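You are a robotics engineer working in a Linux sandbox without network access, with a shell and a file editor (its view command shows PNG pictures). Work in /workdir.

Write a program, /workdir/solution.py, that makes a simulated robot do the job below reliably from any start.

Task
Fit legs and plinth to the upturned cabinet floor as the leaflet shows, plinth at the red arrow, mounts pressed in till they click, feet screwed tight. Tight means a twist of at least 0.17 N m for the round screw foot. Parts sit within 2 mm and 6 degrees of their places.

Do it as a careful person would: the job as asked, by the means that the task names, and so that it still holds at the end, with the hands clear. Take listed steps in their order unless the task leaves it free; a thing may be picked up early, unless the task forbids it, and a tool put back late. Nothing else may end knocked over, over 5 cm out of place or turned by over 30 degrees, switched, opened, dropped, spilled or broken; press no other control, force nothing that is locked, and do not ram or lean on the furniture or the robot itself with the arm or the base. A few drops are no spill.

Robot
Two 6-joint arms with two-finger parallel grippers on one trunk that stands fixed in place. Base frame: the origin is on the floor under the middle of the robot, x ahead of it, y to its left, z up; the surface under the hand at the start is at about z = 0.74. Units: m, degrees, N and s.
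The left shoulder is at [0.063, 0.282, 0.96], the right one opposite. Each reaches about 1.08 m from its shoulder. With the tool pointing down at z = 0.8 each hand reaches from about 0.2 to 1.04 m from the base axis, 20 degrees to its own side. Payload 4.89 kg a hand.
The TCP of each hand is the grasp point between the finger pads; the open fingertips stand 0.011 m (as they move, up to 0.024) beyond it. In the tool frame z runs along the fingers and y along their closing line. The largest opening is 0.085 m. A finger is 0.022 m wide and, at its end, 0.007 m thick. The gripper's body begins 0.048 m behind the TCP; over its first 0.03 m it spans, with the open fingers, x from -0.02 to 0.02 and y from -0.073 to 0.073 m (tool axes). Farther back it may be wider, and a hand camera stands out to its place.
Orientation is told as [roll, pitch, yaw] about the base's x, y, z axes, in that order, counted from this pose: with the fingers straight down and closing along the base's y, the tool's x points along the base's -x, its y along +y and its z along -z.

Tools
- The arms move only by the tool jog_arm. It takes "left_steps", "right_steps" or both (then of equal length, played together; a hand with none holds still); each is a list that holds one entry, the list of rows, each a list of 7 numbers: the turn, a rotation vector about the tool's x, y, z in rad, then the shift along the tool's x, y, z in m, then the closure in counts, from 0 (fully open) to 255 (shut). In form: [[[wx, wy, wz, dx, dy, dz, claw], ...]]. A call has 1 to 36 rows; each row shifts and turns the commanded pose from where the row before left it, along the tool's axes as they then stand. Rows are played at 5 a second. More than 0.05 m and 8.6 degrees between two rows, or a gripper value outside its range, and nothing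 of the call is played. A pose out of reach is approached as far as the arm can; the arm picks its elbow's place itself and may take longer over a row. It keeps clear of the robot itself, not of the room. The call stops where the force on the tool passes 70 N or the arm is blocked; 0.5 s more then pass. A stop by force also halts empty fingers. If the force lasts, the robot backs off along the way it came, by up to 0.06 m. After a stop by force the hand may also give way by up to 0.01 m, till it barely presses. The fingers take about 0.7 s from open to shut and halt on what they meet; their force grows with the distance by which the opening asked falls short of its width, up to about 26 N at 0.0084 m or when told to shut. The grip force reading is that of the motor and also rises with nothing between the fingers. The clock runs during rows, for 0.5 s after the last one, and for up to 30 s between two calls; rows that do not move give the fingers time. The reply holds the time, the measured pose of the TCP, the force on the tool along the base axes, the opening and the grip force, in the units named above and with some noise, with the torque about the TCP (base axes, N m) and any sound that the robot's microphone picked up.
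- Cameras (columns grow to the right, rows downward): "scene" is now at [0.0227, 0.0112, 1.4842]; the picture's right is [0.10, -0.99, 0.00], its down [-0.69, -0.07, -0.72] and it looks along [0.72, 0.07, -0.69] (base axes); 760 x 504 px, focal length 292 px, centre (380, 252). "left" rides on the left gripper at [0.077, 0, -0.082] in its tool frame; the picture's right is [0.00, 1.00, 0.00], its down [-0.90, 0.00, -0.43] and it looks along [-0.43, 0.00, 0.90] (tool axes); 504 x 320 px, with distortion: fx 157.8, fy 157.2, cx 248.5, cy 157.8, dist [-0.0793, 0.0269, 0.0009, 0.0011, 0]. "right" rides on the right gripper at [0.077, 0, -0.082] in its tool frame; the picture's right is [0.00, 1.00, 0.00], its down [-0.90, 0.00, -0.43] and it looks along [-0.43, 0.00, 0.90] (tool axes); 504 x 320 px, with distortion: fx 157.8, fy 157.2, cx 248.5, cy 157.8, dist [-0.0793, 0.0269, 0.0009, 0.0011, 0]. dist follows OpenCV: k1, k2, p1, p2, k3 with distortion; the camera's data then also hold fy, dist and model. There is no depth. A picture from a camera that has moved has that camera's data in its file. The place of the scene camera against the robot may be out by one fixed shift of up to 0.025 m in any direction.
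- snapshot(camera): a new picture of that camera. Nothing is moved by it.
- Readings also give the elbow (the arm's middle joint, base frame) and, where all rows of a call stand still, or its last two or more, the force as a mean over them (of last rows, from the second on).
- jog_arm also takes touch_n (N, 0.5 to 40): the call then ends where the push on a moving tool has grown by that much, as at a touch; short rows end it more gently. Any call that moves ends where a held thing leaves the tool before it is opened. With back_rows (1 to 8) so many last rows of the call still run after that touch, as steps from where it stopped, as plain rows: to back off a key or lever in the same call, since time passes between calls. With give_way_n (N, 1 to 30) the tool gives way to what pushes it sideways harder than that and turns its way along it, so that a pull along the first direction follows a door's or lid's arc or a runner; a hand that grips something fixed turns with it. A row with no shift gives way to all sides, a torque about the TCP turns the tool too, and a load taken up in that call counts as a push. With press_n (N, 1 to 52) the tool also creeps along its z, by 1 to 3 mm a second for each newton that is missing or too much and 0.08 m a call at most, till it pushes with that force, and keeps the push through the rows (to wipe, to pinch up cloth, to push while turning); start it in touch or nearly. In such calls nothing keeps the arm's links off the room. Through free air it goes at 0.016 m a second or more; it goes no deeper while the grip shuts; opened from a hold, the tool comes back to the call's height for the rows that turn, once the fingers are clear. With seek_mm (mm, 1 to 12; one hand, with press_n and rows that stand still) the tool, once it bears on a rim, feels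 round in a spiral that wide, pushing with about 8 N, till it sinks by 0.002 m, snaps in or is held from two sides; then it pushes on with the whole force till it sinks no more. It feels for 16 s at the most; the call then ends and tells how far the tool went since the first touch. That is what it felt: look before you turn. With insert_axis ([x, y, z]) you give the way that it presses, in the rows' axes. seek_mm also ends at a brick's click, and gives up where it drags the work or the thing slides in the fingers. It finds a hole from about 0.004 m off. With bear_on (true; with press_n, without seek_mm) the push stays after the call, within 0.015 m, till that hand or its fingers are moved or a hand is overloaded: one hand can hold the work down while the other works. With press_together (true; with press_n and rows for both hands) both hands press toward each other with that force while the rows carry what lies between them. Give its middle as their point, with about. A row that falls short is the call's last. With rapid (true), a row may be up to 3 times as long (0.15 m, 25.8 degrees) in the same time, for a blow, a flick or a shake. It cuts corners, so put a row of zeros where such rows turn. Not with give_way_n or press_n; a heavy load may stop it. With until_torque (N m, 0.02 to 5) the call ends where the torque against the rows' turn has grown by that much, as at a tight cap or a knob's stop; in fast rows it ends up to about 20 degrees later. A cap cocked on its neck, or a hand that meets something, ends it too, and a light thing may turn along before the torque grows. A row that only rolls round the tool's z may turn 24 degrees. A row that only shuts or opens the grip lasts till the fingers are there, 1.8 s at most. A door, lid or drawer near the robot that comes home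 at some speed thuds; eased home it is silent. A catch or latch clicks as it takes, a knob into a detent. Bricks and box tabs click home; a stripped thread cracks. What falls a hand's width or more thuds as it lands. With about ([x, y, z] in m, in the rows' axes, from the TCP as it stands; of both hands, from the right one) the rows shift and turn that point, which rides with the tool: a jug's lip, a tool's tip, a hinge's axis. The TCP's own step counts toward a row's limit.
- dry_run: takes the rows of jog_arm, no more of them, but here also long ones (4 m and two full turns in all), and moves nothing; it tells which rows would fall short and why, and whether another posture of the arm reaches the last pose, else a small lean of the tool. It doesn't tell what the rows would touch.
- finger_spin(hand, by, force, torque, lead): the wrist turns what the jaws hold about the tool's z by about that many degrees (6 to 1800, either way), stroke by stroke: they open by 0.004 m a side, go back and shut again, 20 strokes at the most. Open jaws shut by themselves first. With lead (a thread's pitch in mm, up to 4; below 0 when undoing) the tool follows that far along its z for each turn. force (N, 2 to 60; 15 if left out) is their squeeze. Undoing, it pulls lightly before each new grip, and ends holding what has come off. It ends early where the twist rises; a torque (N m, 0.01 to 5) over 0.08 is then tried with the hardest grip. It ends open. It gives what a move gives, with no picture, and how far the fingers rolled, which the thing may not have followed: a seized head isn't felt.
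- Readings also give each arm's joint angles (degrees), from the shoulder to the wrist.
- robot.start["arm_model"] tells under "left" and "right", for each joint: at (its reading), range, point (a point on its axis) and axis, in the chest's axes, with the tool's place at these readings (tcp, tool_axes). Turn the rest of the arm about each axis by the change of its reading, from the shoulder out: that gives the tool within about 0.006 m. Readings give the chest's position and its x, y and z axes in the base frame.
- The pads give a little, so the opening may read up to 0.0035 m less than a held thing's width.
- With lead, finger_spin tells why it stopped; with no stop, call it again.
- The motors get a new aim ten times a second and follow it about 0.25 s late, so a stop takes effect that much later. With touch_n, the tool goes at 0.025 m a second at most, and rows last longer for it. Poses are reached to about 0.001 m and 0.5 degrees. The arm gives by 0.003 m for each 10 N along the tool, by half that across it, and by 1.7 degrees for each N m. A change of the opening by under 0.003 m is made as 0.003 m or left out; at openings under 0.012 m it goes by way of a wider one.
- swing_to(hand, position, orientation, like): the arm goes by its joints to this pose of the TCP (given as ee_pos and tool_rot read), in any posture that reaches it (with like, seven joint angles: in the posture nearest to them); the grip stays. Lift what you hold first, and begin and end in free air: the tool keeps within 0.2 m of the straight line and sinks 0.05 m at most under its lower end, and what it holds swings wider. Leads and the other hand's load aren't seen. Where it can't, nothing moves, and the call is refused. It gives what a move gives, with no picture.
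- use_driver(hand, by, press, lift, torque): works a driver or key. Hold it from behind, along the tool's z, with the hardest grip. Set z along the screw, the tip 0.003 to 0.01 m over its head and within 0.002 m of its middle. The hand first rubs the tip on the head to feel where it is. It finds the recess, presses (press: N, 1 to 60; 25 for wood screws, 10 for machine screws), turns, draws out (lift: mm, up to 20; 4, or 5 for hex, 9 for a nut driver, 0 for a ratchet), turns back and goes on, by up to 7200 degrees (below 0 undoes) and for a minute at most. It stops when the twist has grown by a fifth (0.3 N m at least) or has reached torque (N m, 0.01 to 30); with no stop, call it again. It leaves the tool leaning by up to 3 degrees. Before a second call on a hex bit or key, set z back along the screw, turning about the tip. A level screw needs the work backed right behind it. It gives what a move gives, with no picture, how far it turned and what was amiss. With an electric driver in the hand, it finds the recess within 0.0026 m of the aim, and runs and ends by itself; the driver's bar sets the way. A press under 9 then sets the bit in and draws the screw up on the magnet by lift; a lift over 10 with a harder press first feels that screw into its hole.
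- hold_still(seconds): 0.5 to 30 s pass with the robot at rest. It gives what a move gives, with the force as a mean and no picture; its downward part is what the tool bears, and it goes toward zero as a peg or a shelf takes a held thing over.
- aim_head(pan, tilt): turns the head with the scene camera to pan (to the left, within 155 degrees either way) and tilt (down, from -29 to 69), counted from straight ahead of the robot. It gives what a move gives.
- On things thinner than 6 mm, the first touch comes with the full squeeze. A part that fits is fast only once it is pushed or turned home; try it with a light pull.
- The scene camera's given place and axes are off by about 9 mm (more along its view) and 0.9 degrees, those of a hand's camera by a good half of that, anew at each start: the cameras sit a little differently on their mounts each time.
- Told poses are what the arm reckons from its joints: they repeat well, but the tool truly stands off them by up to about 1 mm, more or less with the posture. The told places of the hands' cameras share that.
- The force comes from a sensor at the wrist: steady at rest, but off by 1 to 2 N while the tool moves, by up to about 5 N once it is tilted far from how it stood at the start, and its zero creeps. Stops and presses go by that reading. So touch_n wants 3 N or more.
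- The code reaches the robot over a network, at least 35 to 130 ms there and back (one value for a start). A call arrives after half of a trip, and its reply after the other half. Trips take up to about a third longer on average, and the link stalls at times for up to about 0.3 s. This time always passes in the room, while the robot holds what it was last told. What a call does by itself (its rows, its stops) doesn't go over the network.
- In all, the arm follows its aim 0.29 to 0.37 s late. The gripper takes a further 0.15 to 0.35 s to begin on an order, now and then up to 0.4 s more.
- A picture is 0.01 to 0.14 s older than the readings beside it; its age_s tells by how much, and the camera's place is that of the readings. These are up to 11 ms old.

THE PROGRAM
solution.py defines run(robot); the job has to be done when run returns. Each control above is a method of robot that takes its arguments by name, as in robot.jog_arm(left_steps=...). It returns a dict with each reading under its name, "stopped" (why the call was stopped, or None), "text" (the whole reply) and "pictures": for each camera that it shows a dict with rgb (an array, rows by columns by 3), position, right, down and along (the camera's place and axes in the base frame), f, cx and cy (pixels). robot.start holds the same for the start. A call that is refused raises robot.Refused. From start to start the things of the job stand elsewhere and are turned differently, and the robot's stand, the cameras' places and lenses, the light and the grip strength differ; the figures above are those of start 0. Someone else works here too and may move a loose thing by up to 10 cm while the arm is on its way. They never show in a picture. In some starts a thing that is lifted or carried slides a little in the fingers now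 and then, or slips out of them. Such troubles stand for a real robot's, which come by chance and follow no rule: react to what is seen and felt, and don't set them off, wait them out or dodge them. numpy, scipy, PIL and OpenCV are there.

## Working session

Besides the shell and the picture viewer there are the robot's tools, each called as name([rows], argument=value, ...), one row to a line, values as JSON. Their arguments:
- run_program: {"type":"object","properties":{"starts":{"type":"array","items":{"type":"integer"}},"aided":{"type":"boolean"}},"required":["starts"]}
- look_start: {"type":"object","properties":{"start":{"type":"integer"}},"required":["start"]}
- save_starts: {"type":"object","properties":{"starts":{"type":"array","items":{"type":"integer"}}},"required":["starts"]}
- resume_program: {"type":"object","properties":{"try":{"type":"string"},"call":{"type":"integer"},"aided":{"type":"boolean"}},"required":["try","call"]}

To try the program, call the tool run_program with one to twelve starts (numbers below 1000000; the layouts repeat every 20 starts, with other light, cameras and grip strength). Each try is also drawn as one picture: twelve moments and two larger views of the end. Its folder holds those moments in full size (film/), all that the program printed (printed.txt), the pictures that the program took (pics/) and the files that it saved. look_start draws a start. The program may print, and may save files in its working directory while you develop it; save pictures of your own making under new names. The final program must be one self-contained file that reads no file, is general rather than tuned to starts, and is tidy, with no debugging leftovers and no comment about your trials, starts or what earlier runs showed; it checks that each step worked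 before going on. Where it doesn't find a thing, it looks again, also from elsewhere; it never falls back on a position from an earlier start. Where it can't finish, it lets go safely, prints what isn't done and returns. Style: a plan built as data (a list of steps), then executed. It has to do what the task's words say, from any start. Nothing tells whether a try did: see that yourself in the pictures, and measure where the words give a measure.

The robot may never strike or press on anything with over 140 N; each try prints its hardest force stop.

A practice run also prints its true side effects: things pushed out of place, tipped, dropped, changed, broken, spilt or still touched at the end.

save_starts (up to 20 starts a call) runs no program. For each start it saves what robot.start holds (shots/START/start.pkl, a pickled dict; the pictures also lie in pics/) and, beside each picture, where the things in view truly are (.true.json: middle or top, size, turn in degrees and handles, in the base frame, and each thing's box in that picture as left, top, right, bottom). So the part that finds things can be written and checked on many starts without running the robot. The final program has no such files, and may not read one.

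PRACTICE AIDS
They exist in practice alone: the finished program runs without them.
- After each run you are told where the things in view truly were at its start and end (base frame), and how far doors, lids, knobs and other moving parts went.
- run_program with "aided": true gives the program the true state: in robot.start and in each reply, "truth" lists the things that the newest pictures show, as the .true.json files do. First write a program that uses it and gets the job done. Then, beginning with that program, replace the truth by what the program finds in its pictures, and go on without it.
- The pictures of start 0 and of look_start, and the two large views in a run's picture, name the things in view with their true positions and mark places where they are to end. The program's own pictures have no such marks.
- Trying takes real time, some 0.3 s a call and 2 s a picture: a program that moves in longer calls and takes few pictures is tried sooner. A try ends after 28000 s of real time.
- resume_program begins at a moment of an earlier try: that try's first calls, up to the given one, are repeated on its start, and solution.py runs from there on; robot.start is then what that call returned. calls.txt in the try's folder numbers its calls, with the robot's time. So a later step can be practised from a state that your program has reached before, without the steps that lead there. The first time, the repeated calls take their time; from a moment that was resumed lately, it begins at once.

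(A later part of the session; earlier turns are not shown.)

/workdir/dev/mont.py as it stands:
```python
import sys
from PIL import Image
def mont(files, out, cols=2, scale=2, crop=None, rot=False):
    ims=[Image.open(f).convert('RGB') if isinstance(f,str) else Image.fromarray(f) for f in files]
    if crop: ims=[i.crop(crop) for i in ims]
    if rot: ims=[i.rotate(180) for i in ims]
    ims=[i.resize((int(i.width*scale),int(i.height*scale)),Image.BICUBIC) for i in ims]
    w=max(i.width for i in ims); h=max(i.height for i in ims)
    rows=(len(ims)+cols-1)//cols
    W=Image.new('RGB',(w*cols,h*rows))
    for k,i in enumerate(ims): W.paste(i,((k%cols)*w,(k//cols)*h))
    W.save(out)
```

```bash
cd /workdir && head -c 29000 dev/m7_job.py
```

```text
# --------------------------------------------------------------------- job

FLOOR_LOOKS = [(0, -25), (-60, -15), (-100, 0), (-20, 10), (55, 0)]
SIDE_LOOKS = [(-0.1, 0.26, 0, 5), (-0.03, 0.26, 35, -25), (0.14, 0.31, 0, -5),
              (0.14, 0.45, -25, -12), (-0.06, 0.44, -35, -25), (-0.1, 0.42, 0, 10)]
NUDGES = np.array([(0, 0, 0), (0, 0, 0), (-1.3, 0, 0), (1.3, 0, 0), (0, 1.3, 0), (0, -1.3, 0), (-2.5, 0, 0), (2.5, 0, 0)]) * MM
HOVER = 0.05
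PASSING_COST = 3.5
THREAD_PITCH = 2 * MM
TWIST = 0.3


class Job:
    """The skills that the plan is made of."""

    def __init__(self, robot, plan):
        self.robot, self.plan = robot, plan
        self.arms = [Arm(robot, side) for side in ("left", "right")]
        self.bench = self.doubt = None
        self.rng, self.setbacks = np.random.default_rng(0), 0

    # ---- finding things

    def sight_floor(self):
        """The floor's rough pose, from the head camera."""
        for pan in (None, 0, 25, -25):
            if pan is not None:
                for arm in self.arms:
                    arm.line(lifted(arm.aim, max(1.05 - arm.aim[2, 3], 0)), touch_n=9)
                    arm.line(shift(0.45, 0.5 * arm.sign, 1.05) @ DOWN)
                self.robot.aim_head(pan=pan, tilt=45)
            score, floor = find_floor(View(self.robot.snapshot(camera="scene")["pictures"]["scene"]))
            if score > 0.75:
                return floor
        raise Trouble("the cabinet floor is not to be seen")

    def floor_views(self, arm, spin=0):
        self.bench.engage(arm)
        return [view for yaw, pitch in FLOOR_LOOKS
                for view in self.bench.look_at(arm, self.bench.floor.pose[:3, 3], yaw + spin, pitch, 0.24)]

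    def side_views(self, arm, spin=0):
        return [view for x, y, yaw, pitch in SIDE_LOOKS
                for view in self.bench.look_at(arm, self.bench.floor.pose[:3, 3] + (x, y * arm.sign, 0), yaw + spin, pitch, 0.29)]

    def take_stock(self):
        """Finds the floor, calibrates the hand cameras on its holes, and finds the trays, the leaflet and the parts."""
        bench = self.bench = Bench(self.arms, self.sight_floor())
        views = {}
        for arm in self.arms:
            shots = self.floor_views(arm, 15 * self.setbacks)
            arm.offset, floor, count = calibrate(shots, bench.floor.pose)
            if count < 16:
                raise Trouble("the floor's holes are not to be seen")
            if not views or apart(floor, bench.floor.pose)[0] > 8 * MM:
                bench.move_floor(placed(floor, np.r_[floor[:2, 3], FLOOR_Z]))
            arm.white, arm.bias = white_of(shots, floor), floor @ inv(bench.floor.pose)
            views[arm] = [View(v.picture, arm.offset, arm.white, v.tool, v.gap) for v in shots] + self.side_views(arm)
        x, y = bench.floor.pose[:2, 3]
        bench.boards = [find_board(LEAFLET, sum(views.values(), []), shift(x + 0.22, y, TABLE_Z), 0.12)]
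        for arm in self.arms:
            trays = [find_board(t, views[arm], shift(x, y + 0.31 * arm.sign, TABLE_Z + 9 * MM), 0.09) for t in TRAYS]
            bench.boards.append(max(trays, key=lambda t: t.score))
        self.update([(views[arm], (x + 0.02, y + 0.32 * arm.sign), (0.35, 0.34)) for arm in self.arms])

    def missing(self):
        """The shapes of the parts that the plan needs and that are not accounted for."""
        have = [p.shape for p in (*self.bench.loose, *self.bench.fitted, *(arm.part for arm in self.arms)) if p]
        return [step.shape for step in self.plan for _ in step.seats[have.count(step.shape):]]

    def update(self, regions):
        """Brings the loose parts up to date in regions given as (views, centre, reach)."""
        bench = self.bench
        for (views, centre, reach), part in itertools.product(regions, list(bench.loose)):
            near = best_views(views, part.middle, 4)
            if part in bench.loose and len(near) > 1 and (np.abs(part.middle[:2] - centre) < reach).all():
                if best_fit(part.shape, [part.pose], near, bench.things(part)).score < 0.7 * min(part.score, 0.45):
                    bench.loose.remove(part)
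        wanted, known = self.missing(), bench.things()
        bench.loose += sift([p for region in regions for p in likely_parts(wanted, *region, known)], wanted, known)

    def search(self, point):
        """Looks over the surroundings of a point for parts that have moved."""
        arm = self.arms[0] if point[1] > 0 else self.arms[1]
        self.bench.engage(arm)
        arm.fingers(OPEN)
        views = [view for yaw, pitch in ((-60, -20), (0, -28), (0, 5), (60, -20))
                 for view in self.bench.look_at(arm, np.r_[point[:2], FLOOR_Z], yaw, pitch, 0.27)]
        self.update([(views, point[:2], (0.2, 0.2))])

    def survey(self):
        """Looks over the whole bench again, from new sides."""
        regions, spin = [], self.rng.uniform(-30, 30)
        for arm in self.arms:
            arm.fingers(OPEN)
            regions.append((self.floor_views(arm, spin) + self.side_views(arm, spin),
                            self.bench.floor.pose[:2, 3] + (0.02, 0.32 * arm.sign), (0.38, 0.36)))
        self.update(regions)

    def follow_floor(self, arm):
        """Finds the floor again after it has been moved."""
        bench, views = self.bench, self.floor_views(arm)
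        rough = find_board(FLOOR, views, arm.bias @ bench.floor.pose, 0.12).pose
        seen = refine(FLOOR, rough, views, (), (3, 2, 2, 1.5, 1), (3, 3, 0.1, 0.05, 0.05, 1))
        if match(FLOOR, seen, views) > 0.3:
            seen = inv(arm.bias) @ seen
            bench.move_floor(shift(*seen[:2, 3], FLOOR_Z) @ turn("z", heading(seen)))

    def inspect(self, arm, part):
        """Measures a loose part from close by; returns the views."""
        bench, shape, views = self.bench, part.shape, []
        for yaw in (-45, 45, 0, 90, -90):
            if len(views) < 2:
                views += bench.look_at(arm, part.middle, yaw, -18, 0.16 + 0.7 * shape.radius)
        if not views:
            raise Trouble(f"the {shape.name} cannot be looked at")
        poses = twins(shape, part.pose) + (guesses(shape, part.middle, views) if shape.radius < 0.06 else [])
        seen = best_fit(shape, poses, views, bench.things(part))
        if seen.score < 0.7 * min(part.score, 0.5):
            bench.loose.remove(part)
            self.doubt = part.middle
            raise Trouble(f"the {shape.name} is no longer where it was")
        part.pose, part.score = seen.pose, seen.score
        return views

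    def check_grip(self, arm, *likely):
        """Measures how the part sits in the fingers; returns the view."""
        view, shape, others = arm.look(), arm.part.shape, self.bench.things()
        if arm.gap < EMPTY:
            raise Trouble(f"the {shape.name} slipped out of the fingers")

        def fitted(pose):
            pose = refine(shape, pose, [view], others, (4, 3, 2, 2, 1.5, 1), (5, 1, 5, 3, 8, 5), arm.pose)
            return Part(shape, pose, match(shape, pose, [view], others))

        best = max(map(fitted, (arm.pose @ arm.grip, *likely)), key=lambda p: p.score)
        if best.score < max(0.85 * arm.part.score, 0.3):
            slips = [shift(x * MM, 0, z * MM) @ turn("y", pitch)
                     for x, z, pitch in itertools.product((-6, 0, 6), (-7, 0, 7), (-14, 0, 14))]
            poses = [arm.pose @ slip @ grip for slip in slips for grip in twins(shape, arm.grip)]
            rival = max(map(fitted, poses), key=lambda p: p.score)
            best = fitted(rival.pose) if rival.score > 1.15 * best.score else best
        arm.grip, arm.part.score = inv(arm.pose) @ best.pose, best.score
        if best.score < 0.15:
            raise Trouble(f"the {shape.name} cannot be made out in the fingers")
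        return view

    # ---- taking hold

    def seat_pose(self, seat):
        return self.bench.floor.pose @ shift(*np.multiply(seat, MM))

    def places(self, arm, step, seat, held=False):
        """The options for bringing a part to its seat: by every grasp, or by the one that the arm has."""
        grasps = GRASPS[step.shape]
        tools, widths = (inv(arm.grip)[None], np.array([arm.gap])) if held else (grasps.tools, grasps.widths)
        return place_options(self.bench, arm, step.shape, self.seat_pose(seat), step.entry * MM + HOVER, tools, widths)

    def choose(self, step, seats):
        """Pairs the loose parts with the open seats; returns the easiest pair and the arm that fetches its part."""
        bench, own = self.bench, GRASPS[step.shape].costs
        parts = [p for p in bench.loose if p.shape is step.shape]
        picks = [[pick_options(bench, arm, part).costs + own for arm in self.arms] for part in parts]
        places = [[self.places(arm, step, seat).costs for arm in self.arms] for seat in seats]
        costs = np.array([[[min((pick[k] + place[k]).min(), pick[k].min() + (place[1 - k] + own).min() + PASSING_COST, 99.0)
                            for k in (0, 1)] for place in places] for pick in picks])
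        costs += self.rng.uniform(0, 0.4 * self.setbacks, costs.shape)
        costs += np.array([[[0.5 * abs(p.middle[1] - arm.aim[1, 3] / 2 - 0.15 * arm.sign) for arm in self.arms]] for p in parts])
        i, j = min(zip(*linear_sum_assignment(costs.min(2))), key=lambda pair: costs[pair].min())
        return parts[i], seats[j], self.arms[costs[i, j].argmin()]

    def best_grasp(self, arm, part, step, seat):
        """Which grasp to take a loose part by, the tool's pose for it and the opening."""
        grasps, other = GRASPS[part.shape], self.bench.other(arm)
        picks = pick_options(self.bench, arm, part)
        costs = picks.costs + grasps.costs + self.rng.uniform(0, 0.4 * self.setbacks, len(grasps.costs))
        direct, onward = costs + self.places(arm, step, seat).costs, self.places(other, step, seat).costs
        best = direct.argmin() if np.isfinite(direct).any() else None
        if direct.min() > costs.min() + (onward + grasps.costs).min() + PASSING_COST:
            found = passing(self.bench, part.shape, arm, list(zip(grasps.tools, grasps.widths)), costs, other, onward)
            best = found[0] if found else best
        if best is None:
            raise Trouble(f"the {part.shape.name} cannot be got at")
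        return best, picks.tools[best], picks.gaps[best]

    def take(self, arm, tool, width):
        """From the standoff, goes in to the tool pose and shuts the fingers on that width, or else backs out."""
        opening = arm.gap
        arm.trim(backed(tool, STANDOFF))
        start = arm.aim
        if arm.push(tool[:3, 2] * STANDOFF, 7) < 3 * MM:
            arm.fingers(0)
            if abs(arm.gap - width) < 4.5 * MM:
                return
            arm.fingers(opening)
        arm.line(start)
        raise Trouble("the fingers did not get round the part")

    def fetch(self, step, seats):
        """Picks up a part for one of the seats; returns the arm that holds it and that seat."""
        bench, shape = self.bench, step.shape
        if not any(p.shape is shape for p in bench.loose):
            self.survey()
            if not any(p.shape is shape for p in bench.loose):
                raise Trouble(f"no {shape.name} is to be found")
        part, seat, arm = self.choose(step, seats)
        bench.engage(arm)
        arm.fingers(OPEN)
        views = self.inspect(arm, part)
        grasp, tool, gap = self.best_grasp(arm, part, step, seat)
        self.doubt = part.middle
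        bench.travel(arm, backed(tool, STANDOFF + 0.01))
        view, others = arm.look(), bench.things(part)
        seen = refine(shape, part.pose, [*views, view], others, (3, 2, 2, 1.5, 1), (3, 3, 3, 4, 4, 4))
        if match(shape, seen, [view], others) < 0.45 * min(part.score, 0.5):
            raise Trouble(f"the {shape.name} is no longer where it was")
        tool, part.pose = seen @ inv(part.pose) @ tool, seen
        arm.fingers(gap)
        self.take(arm, tool, GRASPS[shape].widths[grasp])
        bench.loose.remove(part)
        held = inv(GRASPS[shape].tools[grasp])
        arm.part, arm.grip = part, min(shape.alike(held), key=lambda grip: apart(arm.pose @ grip, seen)[1])
        arm.push(UP * 0.04, 25)
        self.doubt = None
        return arm, seat

    def hand_over(self, giver, take_costs):
        """Passes the part to the other hand; returns whether there was a way to."""
        bench, part = self.bench, giver.part
        taker, grasps = bench.other(giver), GRASPS[part.shape]
        for _ in range(3):
            grip = giver.grip
            found = passing(bench, part.shape, giver, [(inv(grip), giver.gap)], [0], taker, take_costs)
            if not found:
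                return False
            bench.travel(giver, found[2] @ inv(grip))
            self.check_grip(giver)
            if apart(grip, giver.grip)[0] < 2 * MM and apart(grip, giver.grip)[1] < 4:
                break
        grasp, width = grasps.tools[found[1]], grasps.widths[found[1]]
        tool = taker.bias @ inv(giver.bias) @ giver.pose @ giver.grip @ grasp
        taker.fingers(width + SPARE)
        bench.travel(taker, backed(tool, STANDOFF))
        self.take(taker, tool, width)
        giver.fingers(giver.gap + SPARE)
        taker.part, taker.grip = part, inv(grasp)
        giver.push(-giver.aim[:3, 2] * STANDOFF, 12)
        bench.park(giver)
        return True

    def put_down(self, arm):
        """Lays what the arm holds on a free spot of the bench."""
        bench, (x, y) = self.bench, self.bench.floor.pose[:2, 3]
        tools = np.array([shift(x + dx, y + dy * arm.sign, 1) @ turn("z", yaw) @ DOWN for dx, dy, yaw in
                          itertools.product(np.linspace(-0.08, 0.12, 6), np.linspace(0, 0.48, 13), (-90, -45, 0, 45, 90))])
        middles, radii = arm.balls(arm.inverse(tools)[0], arm.gap, True)
        tools[:, 2, 3] -= (middles[..., 2] - radii).min(1) - FLOOR_Z - 0.025
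        q, reached = arm.inverse(tools)
        room = np.where(reached, bench.clearance(*arm.balls(q, arm.gap, True), bench.things()), -1)
        tool = tools[(room - 0.01 * np.abs(np.abs(tools[:, 1, 3] - y) - 0.3)).argmax()]
        bench.engage(arm)
        bench.travel(arm, tool)
        arm.push(-UP * 0.05, 5, 3 * MM)
        self.doubt = arm.pose[:3, 3]
        arm.fingers(arm.gap + 2 * SPARE)
        arm.line(lifted(arm.aim, 0.08))

    # ---- fitting

    def carry(self, arm, step, seat):
        """Brings the part above its seat, through the other hand if need be; returns the arm, the goal and a view."""
        self.check_grip(arm)
        for _ in range(5):
            direct, other = self.places(arm, step, seat, True), self.bench.other(arm)
            if direct.costs[0] > PASSING_COST:
                onward = self.places(other, step, seat).costs
                if direct.costs[0] > (onward + GRASPS[step.shape].costs).min() + PASSING_COST and self.hand_over(arm, onward):
                    arm = other
                    self.check_grip(arm)
                    continue
            if np.isinf(direct.costs[0]):
                break
            grip = arm.grip
            self.bench.engage(arm)
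            self.bench.travel(arm, arm.bias @ lifted(direct.tools[0], step.entry * MM + HOVER))
            view = self.check_grip(arm)
            if apart(grip, arm.grip)[0] < 3 * MM and apart(grip, arm.grip)[1] < 4:
                return arm, direct.tools[0] @ grip, view
        self.put_down(arm)
        raise Trouble(f"the {step.shape.name} has to be taken another way")

    def sight_seat(self, arm, step, goal, view):
        """The goal as this arm has to aim for it, from where the view shows the thing that takes the part."""
        bench, aim = self.bench, arm.bias @ goal
        host = min((p for p in bench.things() if p.shape is step.host), key=lambda p: norm(p.middle - goal[:3, 3]))
        others, expected = [*bench.things(host), Part(step.shape, arm.pose @ arm.grip)], arm.bias @ host.pose
        seen = refine(host.shape, expected, [view], others, (3, 2, 2, 1.5, 1), SLACK[host.shape])
        if match(host.shape, seen, [view], others) < 0.2:
            self.follow_floor(arm)
            raise Trouble(f"the {host.shape.name} is no longer where it was")
        move = seen @ inv(expected)
        entry = apply(move, aim[:3, 3] + UP * step.entry * MM / 2)
        return placed(turn("z", heading(move)) @ aim, np.r_[entry[:2], aim[2, 3]])

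    def insert(self, arm, step, target):
        """Pushes the part down onto its seat, trying a little to the sides if it jams; returns its height above it."""
        def height():
            return (arm.pose @ arm.grip - target)[2, 3]

        rest = step.thread * MM
        for count, nudge in enumerate(NUDGES):
            hover = lifted(target, step.entry * MM + 6 * MM) @ shift(*nudge)
            arm.trim(hover @ inv(arm.grip))
            if count == 0:
                self.check_grip(arm)
                arm.trim(hover @ inv(arm.grip))
            arm.heard = ""
            for _ in range(3):
                before = height()
                arm.push(-UP * (before - rest + 3 * MM + step.force * 0.5 * MM), step.force, 1.6 * MM)
                if height() < rest + MM or height() > before - MM:
                    break
            arm.line(lifted(arm.aim, max((arm.pose - arm.aim)[2, 3], 0)))
            self.check_grip(arm, lifted(target, rest))
            if "snap" in arm.heard if step.click else height() < rest + 2.5 * MM:
                return height()
            arm.push(UP * (step.entry * MM + 6 * MM - height()), 30)
        raise Trouble(f"the {step.shape.name} does not go in")

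    def let_go(self, arm):
        arm.fingers(arm.gap + SPARE)
        arm.push(-arm.aim[:3, 2] * STANDOFF, 10)

    def measure(self, arm, part, target, heights=(0,)):
        """Where a part that should be on its seat is seen, near one of these heights above the target."""
        view, others = arm.look(), self.bench.things(part)
        poses = [refine(part.shape, lifted(target, h), [view], others, (3, 2, 2, 1.5, 1), (1, 1, 3, 1.5, 1.5, 3)) for h in heights]
        return max((Part(part.shape, pose, match(part.shape, pose, [view], others)) for pose in poses), key=lambda p: p.score)

    def stroke(self, arm, axis, span, to_go):
        """Turns the gripped foot on by up to span degrees, slowly near the end of its thread.

        Returns how far it turned and whether it bears the full twist.
        """
        def at(degrees):
            sunk = THREAD_PITCH * degrees / 360 + min(degrees / 20, 1) * MM
            return shift(*axis) @ lifted(turn("z", -degrees), -sunk) @ shift(*-axis) @ start

        start, turned = arm.aim, 0.0
        while turned < span - 1:
            brisk = to_go - turned > 330
            end = min(span, to_go - 320) if brisk else span
            pace = 3 if not brisk else 18 if angle(start[:3, 2], -UP) < 4 else 8
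            angles = np.linspace(turned, end, int((end - turned) / pace) + 2)[1:]
            stopped = arm.play([at(a) for a in angles], until_torque=0.16, rapid=pace > 8)
            turned = (heading(start) - heading(arm.pose) + 10) % 360 - 10 if stopped else end
            if stopped and "torque" not in stopped:
                raise Trouble(f"the foot is blocked: {stopped}")
            for _ in range(12 if stopped else 0):
                arm.settle()
                if arm.twist(axis) > TWIST:
                    return turned, True
                turned += 1.5
                arm.play([at(turned)])
        return turned, False

    def stroke_span(self, arm, foot):
        """How far the open hand can turn about a foot from where it stands."""
        tools = np.array(FOOT.alike(foot.pose)) @ inv(arm.bias @ foot.pose) @ arm.aim
        return strokes(arm, tools, self.bench.effort(arm, tools, 0.051 + SPARE, 0, foot))[0]

    def wind(self, arm, foot, axis, to_go, most):
        """Screws the foot that the fingers are round on, in at most so many strokes; returns whether it is tight."""
        start, span, total = arm.aim, self.stroke_span(arm, foot), 0
        for count in range(most):
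            if count:
                back = np.linspace(turned, 0, int(turned / (18 if angle(start[:3, 2], -UP) < 4 else 8)) + 2)[1:]
                arm.play([shift(*axis) @ lifted(turn("z", -a), -THREAD_PITCH * total / 360) @ shift(*-axis) @ start
                          for a in back], rapid=True)
                arm.fingers(0)
            if not 0.046 < arm.gap < 0.055:
                break
            turned, tight = self.stroke(arm, axis, span, to_go - total)
            total, held = total + turned, arm.twist(axis)
            arm.fingers(0.051 + SPARE)
            if tight:
                arm.settle()
                if held - arm.twist(axis) > 0.75 * TWIST:
                    return True
            if total > to_go + 540 or turned < 10:
                break
        return False

    def screw(self, arm, step, foot, target, height):
        """Screws a foot tight that the arm holds on the start of its thread."""
        bench, grasps = self.bench, GRASPS[FOOT]
        axis = (arm.pose @ arm.grip)[:3, 3]
        arm.part, tight = None, False
        self.wind(arm, foot, axis, 360 * height / THREAD_PITCH, 1)
        for _ in range(4):
            self.let_go(arm)
            seen = self.measure(arm, foot, arm.bias @ foot.pose, np.arange(0, step.thread + 4, 4) * MM)
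            height = (inv(arm.bias) @ seen.pose - foot.pose)[2, 3]
            if tight and height < 2.5 * MM:
                return
            options = {a: place_options(bench, a, FOOT, foot.pose, step.thread * MM, grasps.tools, grasps.widths) for a in self.arms}
            costs = {a: options[a].costs + grasps.costs + (a is not arm) * 0.7 for a in self.arms}
            place = inv(arm.bias) @ seen.pose
            arm = min(self.arms, key=lambda a: costs[a].min())
            axis = apply(arm.bias, place[:3, 3])
            tool = shift(*(axis - foot.pose[:3, 3])) @ options[arm].tools[costs[arm].argmin()]
            bench.engage(arm)
            arm.fingers(0.051 + SPARE)
            bench.travel(arm, backed(tool, STANDOFF))
            self.take(arm, tool, 0.051)
            tight = self.wind(arm, foot, axis, 360 * height / THREAD_PITCH, 80)
        self.let_go(arm)
        raise Trouble("the foot does not come tight")

    def fit(self, step, seats):
        """Fits one part of a step; returns the seat that it filled."""
        bench = self.bench
        arm = next((a for a in self.arms if a.part), None)
        if arm:
            seat = min(seats, key=lambda s: self.places(arm, step, s, True).costs[0])
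        else:
            arm, seat = self.fetch(step, seats)
        arm, goal, view = self.carry(arm, step, seat)
        target = self.sight_seat(arm, step, goal, view)
        height = self.insert(arm, step, target)
        part = Part(step.shape, goal)
        bench.fitted.append(part)
        try:
            if step.thread:
                self.screw(arm, step, part, target, height)
            else:
                self.let_go(arm)
                seen = self.measure(arm, part, target)
                distance, degrees = apart(seen.pose, target)
                if seen.score < 0.15 or distance > 4 * MM or degrees > 6:
                    raise Trouble(f"the {step.shape.name} does not sit right")
        except Trouble:
            bench.fitted.remove(part)
            bench.loose.append(Part(step.shape, goal, 0.3))
            raise
        return seat

    def recover(self):
        """Gets the hands clear after a setback, and looks for what was dropped or not found."""
        for arm in self.arms:
            arm.settle()
            if arm.part and arm.gap < EMPTY:
                arm.part, self.doubt = None, arm.pose[:3, 3]
            if arm.pose[2, 3] < SAFE_Z:
                arm.push(UP * 0.03, 15)
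        holder = next((arm for arm in self.arms if arm.part), None)
        if holder and self.setbacks % 3 == 0:
            self.put_down(holder)
        if self.doubt is not None and not any(arm.part for arm in self.arms):
            point, self.doubt = self.doubt, None
            self.search(point)

    def persist(self, action, *arguments):
        """Carries an action out, recovering from setbacks a number of times."""
        for self.setbacks in range(8):
            try:
                if self.setbacks and self.bench:
                    self.recover()
                return action(*arguments)
            except (Trouble, self.robot.Refused) as trouble:
                print(f"setback: {trouble}")
        raise Trouble("too many setbacks")

    def stand_back(self):
        """Lays down whatever is still held and takes the hands clear."""
        for arm in self.arms:
            if arm.part:
                self.put_down(arm)
        for arm in self.arms:
            self.bench.park(arm)
```

```bash
cd /workdir && tail -c +29001 dev/m7_job.py; cat dev/m8_plan.py dev/debug.py dev/lib.py
```

```text
# -------------------------------------------------------------------- plan

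# A step fits parts of one shape to seats (mm, in the floor's frame). The part meets its host entry mm above the
# seat and is pushed down with force N; it may have to click, or to be screwed down the last thread mm.
Step = collections.namedtuple("Step", "shape seats host entry force click thread", defaults=(False, 0))

PLAN = [
    Step(MOUNT, [(x, y, 1.2) for x, y in SITES], FLOOR, entry=11, force=38, click=True),
    Step(LEG, [(x, y, 27.3) for x, y in SITES], MOUNT, entry=19, force=10),
    Step(CATCH, [(x, y, 49.6) for x, y in SITES[:2]], LEG, entry=39, force=7),
    Step(FOOT, [(x, y, 89.3) for x, y in SITES], LEG, entry=23, force=7, thread=12.3),
    Step(PLINTH, [(0, -126, 0)], FLOOR, entry=22, force=12),
    Step(VENT, [(0, -126, 54)], PLINTH, entry=50, force=10),
]

# How far (mm and degrees) a host may stand off its place.
SLACK = {FLOOR: (2, 2, 0.1, 0.05, 0.05, 0.5), MOUNT: (1.5, 1.5, 0.2, 0.2, 0.2, 1.5), LEG: (1.5, 1.5, 0.2, 1, 1, 2),
         PLINTH: (2, 2, 0.2, 0.5, 0.5, 0.5)}


def run(robot):
    job, todo = Job(robot, PLAN), [(step, list(step.seats)) for step in PLAN]
    try:
        job.persist(job.take_stock)
        for step, seats in todo:
            while seats:
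                seats.remove(job.persist(job.fit, step, seats))
                print(f"{step.shape.name} fitted")
    except Trouble as trouble:
        print(f"stopped: {trouble}; not fitted:", ", ".join(f"{len(seats)} x {step.shape.name}" for step, seats in todo if seats))
    if job.bench:
        try:
            job.persist(job.stand_back)
        except Trouble:
            print("the hands could not be taken clear")

# ======================= development hooks (not part of the final program)
import pickle, time, traceback, sys
from PIL import Image
np.set_printoptions(suppress=True, linewidth=200, precision=1)
LOG = open('log.txt', 'w', buffering=1); STATE = dict(calls=0, t=0, truth=[], depth=0, pic=0, last={})
def log(*a): print('%4d %6.1f' % (STATE['calls'], STATE['t']), '  ' * STATE['depth'], *a, file=LOG)
def pp(T): return '%s %s' % (np.round(T[:3, 3] * 1e3, 1), np.round(Rotation.from_matrix(T[:3, :3]).as_euler('xyz', degrees=True), 1))
class Spy:
    def __init__(s, robot): s.r = robot; s.start = robot.start; s.Refused = robot.Refused
    def __getattr__(s, name):
        def f(**k):
            STATE['calls'] += 1
            rep = getattr(s.r, name)(**k); STATE['t'] = rep.get('t', STATE['t'])
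            if name == 'snapshot': STATE['truth'] = rep.get('truth', [])
            extra = [l for l in rep['text'].split('\n') if not l.startswith(('left_', 'right_', 't:', 'chest', 'head ', 'left joints', 'right joints'))]
            if name != 'snapshot' and extra and not (len(extra) == 1 and ('as much as was asked' in extra[0] or 'torque grew' in extra[0])): log('>>', name, {a: b for a, b in k.items() if 'steps' not in a}, extra)
            return rep
        return f
def shot(view, parts, tag, w=130):
    c = np.round(view.project(parts[0].middle)); w = 260 if parts[0].shape in (PLINTH, FLOOR) else 180 if parts[0].shape is VENT else w; sc = 390 / w
    if parts[0].shape in (PLINTH, FLOOR): c = np.clip(c, (130, 130), (374, 190))
    x0, y0 = c - w / 2
    im = cv2.warpAffine(view.picture['rgb'], np.array([[sc, 0, -x0 * sc], [0, sc, -y0 * sc]], float), (390, 390), flags=cv2.INTER_CUBIC)
    im = (255 * (im / 255.) ** .75).astype(np.uint8)
    for p, col in zip(parts, ((255, 0, 255), (0, 255, 255))):
        e = visible(p.shape, p.pose, view, [q for q in parts if q is not p])[0]
        for q in (view.project(apply(p.pose, p.shape.points[e])) - (x0, y0)) * sc: cv2.circle(im, (int(round(q[0])), int(round(q[1]))), 1, col, -1)
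    im = im[::-1, ::-1].copy(); cv2.putText(im, '%d %s' % (STATE['calls'], tag), (3, 16), 0, .55, (255, 255, 0), 2)
    Image.fromarray(im).save('dbg_%04d_%s.jpg' % (STATE['calls'], tag.split()[0]), quality=88)
def true_of(part):
    T = [t for t in STATE['truth'] if t['name'].endswith(part.shape.name)]
    if not T: return ''
    t = min(T, key=lambda t: norm(part.middle - t['centre']))
    return 'err %s tilt %.0f/%s yaw %.0f/%s' % ((part.middle - t['centre']) * 1e3, angle(part.pose[:3, 2], UP), t.get('tilt'), heading(part.pose), t.get('yaw'))
def hook(cls, name, before=None, after=None):
    f = getattr(cls, name)
    def g(self, *a, **k):
        ctx = before(self, *a, **k) if before else None
        STATE['depth'] += 1
        try: r = f(self, *a, **k)
        except Trouble as e:
            if not getattr(e, 'told', 0): log('!!', name, e); e.told = 1
            raise
        finally: STATE['depth'] -= 1
        if after: after(self, r, ctx, *a, **k)
        return r
    setattr(cls, name, g)
_match, _look = match, Arm.look
def match(shape, pose, views, others=()):
    s = _match(shape, pose, views, others); STATE['last'] = dict(part=Part(shape, pose, s), views=views); return s
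def look(self):
    STATE['view'] = _look(self); STATE['view'].call = STATE['calls']; return STATE['view']
Arm.look = look
def dump(job):
    S = dict(arms=[{k: v for k, v in vars(a).items() if k not in ('robot', 'part')} | dict(held=a.part and (a.part.shape.name, a.part.score)) for a in job.arms],
             floor=job.bench.floor.pose, boards=[(p.shape.name if p.shape is LEAFLET else TRAYS.index(p.shape), p.pose) for p in job.bench.boards],
             loose=[(p.shape.name, p.pose, p.score) for p in job.bench.loose], fitted=[(p.shape.name, p.pose) for p in job.bench.fitted], t=STATE['t'])
    pickle.dump(S, open('state_%04d.pkl' % STATE['calls'], 'wb'))
def restore(robot, path):
    S = pickle.load(open(path, 'rb')); SH = {s.shape.name: s.shape for s in PLAN} | dict(leaflet=LEAFLET) | dict(enumerate(TRAYS))
    job = Job.__new__(Job); job.robot, job.plan, job.doubt, job.rng, job.setbacks = robot, PLAN, None, np.random.default_rng(0), 0
    job.arms = []
    for d in S['arms']:
        a = Arm.__new__(Arm); vars(a).update(d); a.robot = robot; a.part = d['held'] and Part(SH[d['held'][0]], np.eye(4), d['held'][1]); job.arms.append(a)
    b = job.bench = Bench(job.arms, S['floor']); b.boards = [Part(SH[n], p) for n, p in S['boards']]
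    b.loose = [Part(SH[n], p, s) for n, p, s in S['loose']]; b.fitted = [Part(SH[n], p) for n, p in S['fitted']]
    STATE['calls'] = int(path[-8:-4]); return job
def record(**k):
    with open('rec.pkl', 'ab') as f: pickle.dump(dict(call=STATE['calls'], truth=STATE['truth'], **k), f)
def meta(v): return dict(tool=v.tool, gap=v.gap, told=v.told, pose=v.pose, white=v.white, call=v.call)
_check = Job.check_grip
def passive(self, arm, *likely):
    view = arm.look()
    if arm.gap < EMPTY: raise Trouble('slipped out')
    record(kind='grip', view=meta(view), shape=arm.part.shape.name, grip=arm.grip, likely=likely, others=[(p.shape.name, p.pose) for p in self.bench.things()])
    return view
Job.check_grip = passive
def fmt(a): return 'F %s T %s gap %.1f' % (a.force, np.array2string(a.torque, precision=2), a.gap * 1e3)
hook(Job, 'fit', lambda s, step, seats: (dump(s), log('FIT', step.shape.name, len(seats), 'setbacks', s.setbacks)))
hook(Job, 'update', None, lambda s, r, c, regions: log('update', [(p.shape.name, round(float(p.score), 2), *map(int, p.middle[:2] * 1e3)) for p in s.bench.loose], 'missing', [m.name for m in s.missing()]))
hook(Job, 'take_stock', None, lambda s, r, c: log('stock', pp(s.bench.floor.pose), [(pp(a.bias @ s.bench.floor.pose), a.offset[:3] * 1e3) for a in s.arms], [(round(float(p.score), 2), pp(p.pose)) for p in s.bench.boards]))
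hook(Job, 'choose', None, lambda s, r, c, *a: log('choose', r[2].side, pp(r[0].pose), '%.2f' % r[0].score, r[1]))
hook(Job, 'inspect', lambda s, arm, part: part.pose, lambda s, r, c, arm, part: (log('inspect %.2f' % part.score, pp(part.pose), 'moved %.1f' % (norm(apply(c, part.shape.middle) - part.middle) * 1e3), true_of(part)), shot(r[-1], [part], 'inspect')))
hook(Job, 'best_grasp', None, lambda s, r, c, arm, part, *a: log('grasp', pp(GRASPS[part.shape].tools[r[0]] @ DOWN), 'tool', pp(r[1] @ DOWN), 'gap %.0f' % (r[2] * 1e3)))
hook(Job, 'take', lambda s, arm, tool, w: log('take, last match %.2f' % STATE['last']['part'].score, true_of(STATE['last']['part'])), lambda s, r, c, arm, tool, w: log('took', pp(inv(tool) @ arm.pose), fmt(arm), 'want %.1f' % (w * 1e3)))
hook(Job, 'check_grip', lambda s, arm, *a: arm.grip, lambda s, r, c, arm, *a: (log('grip %.2f' % arm.part.score, pp(placed(arm.grip @ inv(c), apply(arm.grip, arm.part.shape.middle) - apply(c, arm.part.shape.middle))), 'gap %.1f' % (arm.gap * 1e3), true_of(Part(arm.part.shape, arm.pose @ arm.grip))), shot(r, [Part(arm.part.shape, arm.pose @ arm.grip)], 'grip')))
hook(Job, 'sight_seat', None, lambda s, r, c, arm, step, goal, view: (log('seat %.2f' % STATE['last']['part'].score, (r - arm.bias @ goal)[:3, 3] * 1e3, 'yaw %.1f' % heading(r @ inv(arm.bias @ goal)), 'tool', arm.side, pp(arm.pose @ DOWN)), shot(view, [STATE['last']['part'], Part(step.shape, arm.pose @ arm.grip)], 'seat')))
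hook(Job, 'insert', lambda s, arm, step, target: STATE.update(target=target), lambda s, r, c, *a: (log('inserted %.1f' % (r * 1e3)), STATE.pop('target')))
hook(Arm, 'push', None, lambda a, r, c, way, force, *x: (r or a.part and 'target' in STATE) and log('push', way * 1e3, force, 'short %.1f' % (r * 1e3), fmt(a), pp(inv(STATE['target']) @ a.pose @ a.grip) if a.part and 'target' in STATE else ''))
hook(Job, 'measure', None, lambda s, r, c, arm, part, target, *a: (log('measure %.2f' % r.score, pp(inv(target) @ r.pose), true_of(r)), shot(STATE['view'], [r], 'measure')))
hook(Job, 'stroke', lambda s, arm, *a: arm.force, lambda s, r, c, arm, axis, span, to_go: log('stroke span %d to go %.0f turned %.0f' % (span, to_go, r[0]), r[1], 'F0', c, fmt(arm), 'twist %.2f' % arm.twist(axis), 'lean %.0f' % angle(arm.pose[:3, 2], -UP)))
for _n in ('hand_over', 'put_down', 'recover', 'search', 'survey', 'follow_floor', 'screw'): hook(Job, _n, lambda s, *a, _n=_n: log(_n.upper()))
hook(Bench, 'travel'); hook(Job, 'carry'); hook(Job, 'fetch')
_run = run
def run(robot):
    t0 = time.time(); robot = Spy(robot)
    try:
        if RESUME:
            job = restore(robot, RESUME); n = 0
            for step in PLAN:
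                seats = [s for s in step.seats if not any(p.shape is step.shape and norm((p.pose - job.seat_pose(s))[:3, 3]) < .01 for p in job.bench.fitted)]
                while seats and n < LIMIT:
                    seats.remove(job.persist(job.fit, step, seats)); print(step.shape.name, 'fitted'); n += 1
            job.stand_back()
        else: _run(robot)
    except Exception: log(traceback.format_exc()); print(traceback.format_exc()[-700:])
    log('END wall %.0f' % (time.time() - t0))
import glob, pickle, sys, time
sys.path.insert(0,'/workdir/dev')
from mont import mont
for _f in sorted(glob.glob('/workdir/dev/m[0-9]_*.py')):
    exec(compile(open(_f).read(), _f, 'exec'), globals())
def overlay(view, parts, others=None, sc=3, box=None, gamma=.8, col=(255,0,255)):
    im=view.picture['rgb']
    if box is None: box=(0,0,im.shape[1],im.shape[0])
    x0,y0,w,h=box
    im=cv2.warpAffine(im,np.array([[sc,0,-x0*sc],[0,sc,-y0*sc]],float),(int(w*sc),int(h*sc)),flags=cv2.INTER_CUBIC)
    im=(255*(im/255.)**gamma).astype(np.uint8)
    for p in parts:
        e,o,_=visible(p.shape,p.pose,view,[q for q in (parts if others is None else others) if q is not p])
        for q in (view.project(apply(p.pose,p.shape.points[e]))-(x0,y0))*sc:
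            cv2.circle(im,(int(round(q[0])),int(round(q[1]))),1 if sc>2.5 else 0,col,-1)
    return im[::-1,::-1].copy() if view.tool is not None else im
def closeup(view, part, w=90, sc=4, others=(), h=None, **k):
    h=h or w
    c=np.round(view.project(part.middle))
    return overlay(view,[part],others,sc,(c[0]-w/2,c[1]-h/2,w,h),**k)
def pp(T): return '%s %s'%(np.round(T[:3,3]*1e3,1),np.round(Rotation.from_matrix(T[:3,:3]).as_euler('xyz',degrees=True),1))

def toolT(s):
    T=np.eye(4); T[:3,:3]=s['R']; T[:3,3]=s['p']; return T

NAMES={'green plinth':PLINTH,'grey leg mount':MOUNT,'orange plinth catch':CATCH,'round screw foot':FOOT,'silver plinth vent':VENT,'square black leg':LEG}
def load(n,tags=('survey',)):
    d=pickle.load(open(f'/workdir/data/s{n}.pkl','rb')); cal=pickle.load(open('/workdir/data/cal.pkl','rb'))[n]
    V={side:[View(s,cal[side][0],cal[side][2],toolT(s),s['gap']) for s in d['shots'] if s['side']==side and s['tag'] in tags] for side in cal}
    return V,cal,[t for t in d['truth'] if t['name'] in NAMES]

import json, os
from PIL import Image
def pics(run):
    """[(call, side, picture)] of a run's hand pictures"""
    d='/workdir/runs/'+run
    calls=[int(l.split()[0]) for l in open(d+'/calls.txt') if 'snapshot' in l]
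    files=sorted([f for f in glob.glob(d+'/pics/*.png') if not os.path.basename(f).startswith('000_')],key=lambda f:int(os.path.basename(f).split('_')[0]))
    out=[]
    for c,f in zip(calls,files):
        out.append((c,f[:-4].split('_')[-1],f))
    return out
def picture(f):
    p=json.load(open(f[:-4]+'.json')); p['rgb']=np.array(Image.open(f).convert('RGB')); return p
CAMT=np.eye(4); _a=np.radians(25.5); CAMT[:3]=np.column_stack([(0,1,0),(-np.cos(_a),0,-np.sin(_a)),(-np.sin(_a),0,np.cos(_a)),(0.077,0,-0.082)])
def view_of(f,offset=np.zeros(6),white=np.ones(3),gap=.085):
    p=picture(f); v=View(p); return View(p,offset,white,v.told@inv(CAMT),gap)

SH={s.name:s for s in (MOUNT,LEG,CATCH,FOOT,VENT,PLINTH,LEAFLET,FLOOR)}|dict(enumerate(TRAYS))|{'tray':TRAYS[0]}
def records(run):
    out=[]
    with open(f'/workdir/runs/{run}/rec.pkl','rb') as f:
        while True:
            try: out.append(pickle.load(f))
            except EOFError: return out
@functools.lru_cache(None)
def picfiles(run): return {c:f for c,s,f in pics(run)}
def rebuild(run,m):
    v=View(picture(picfiles(run)[m['call']]),np.zeros(6),m['white'],m['tool'],m['gap']); v.pose=m['pose']; v.eye=v.pose[:3,3]; return v
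```

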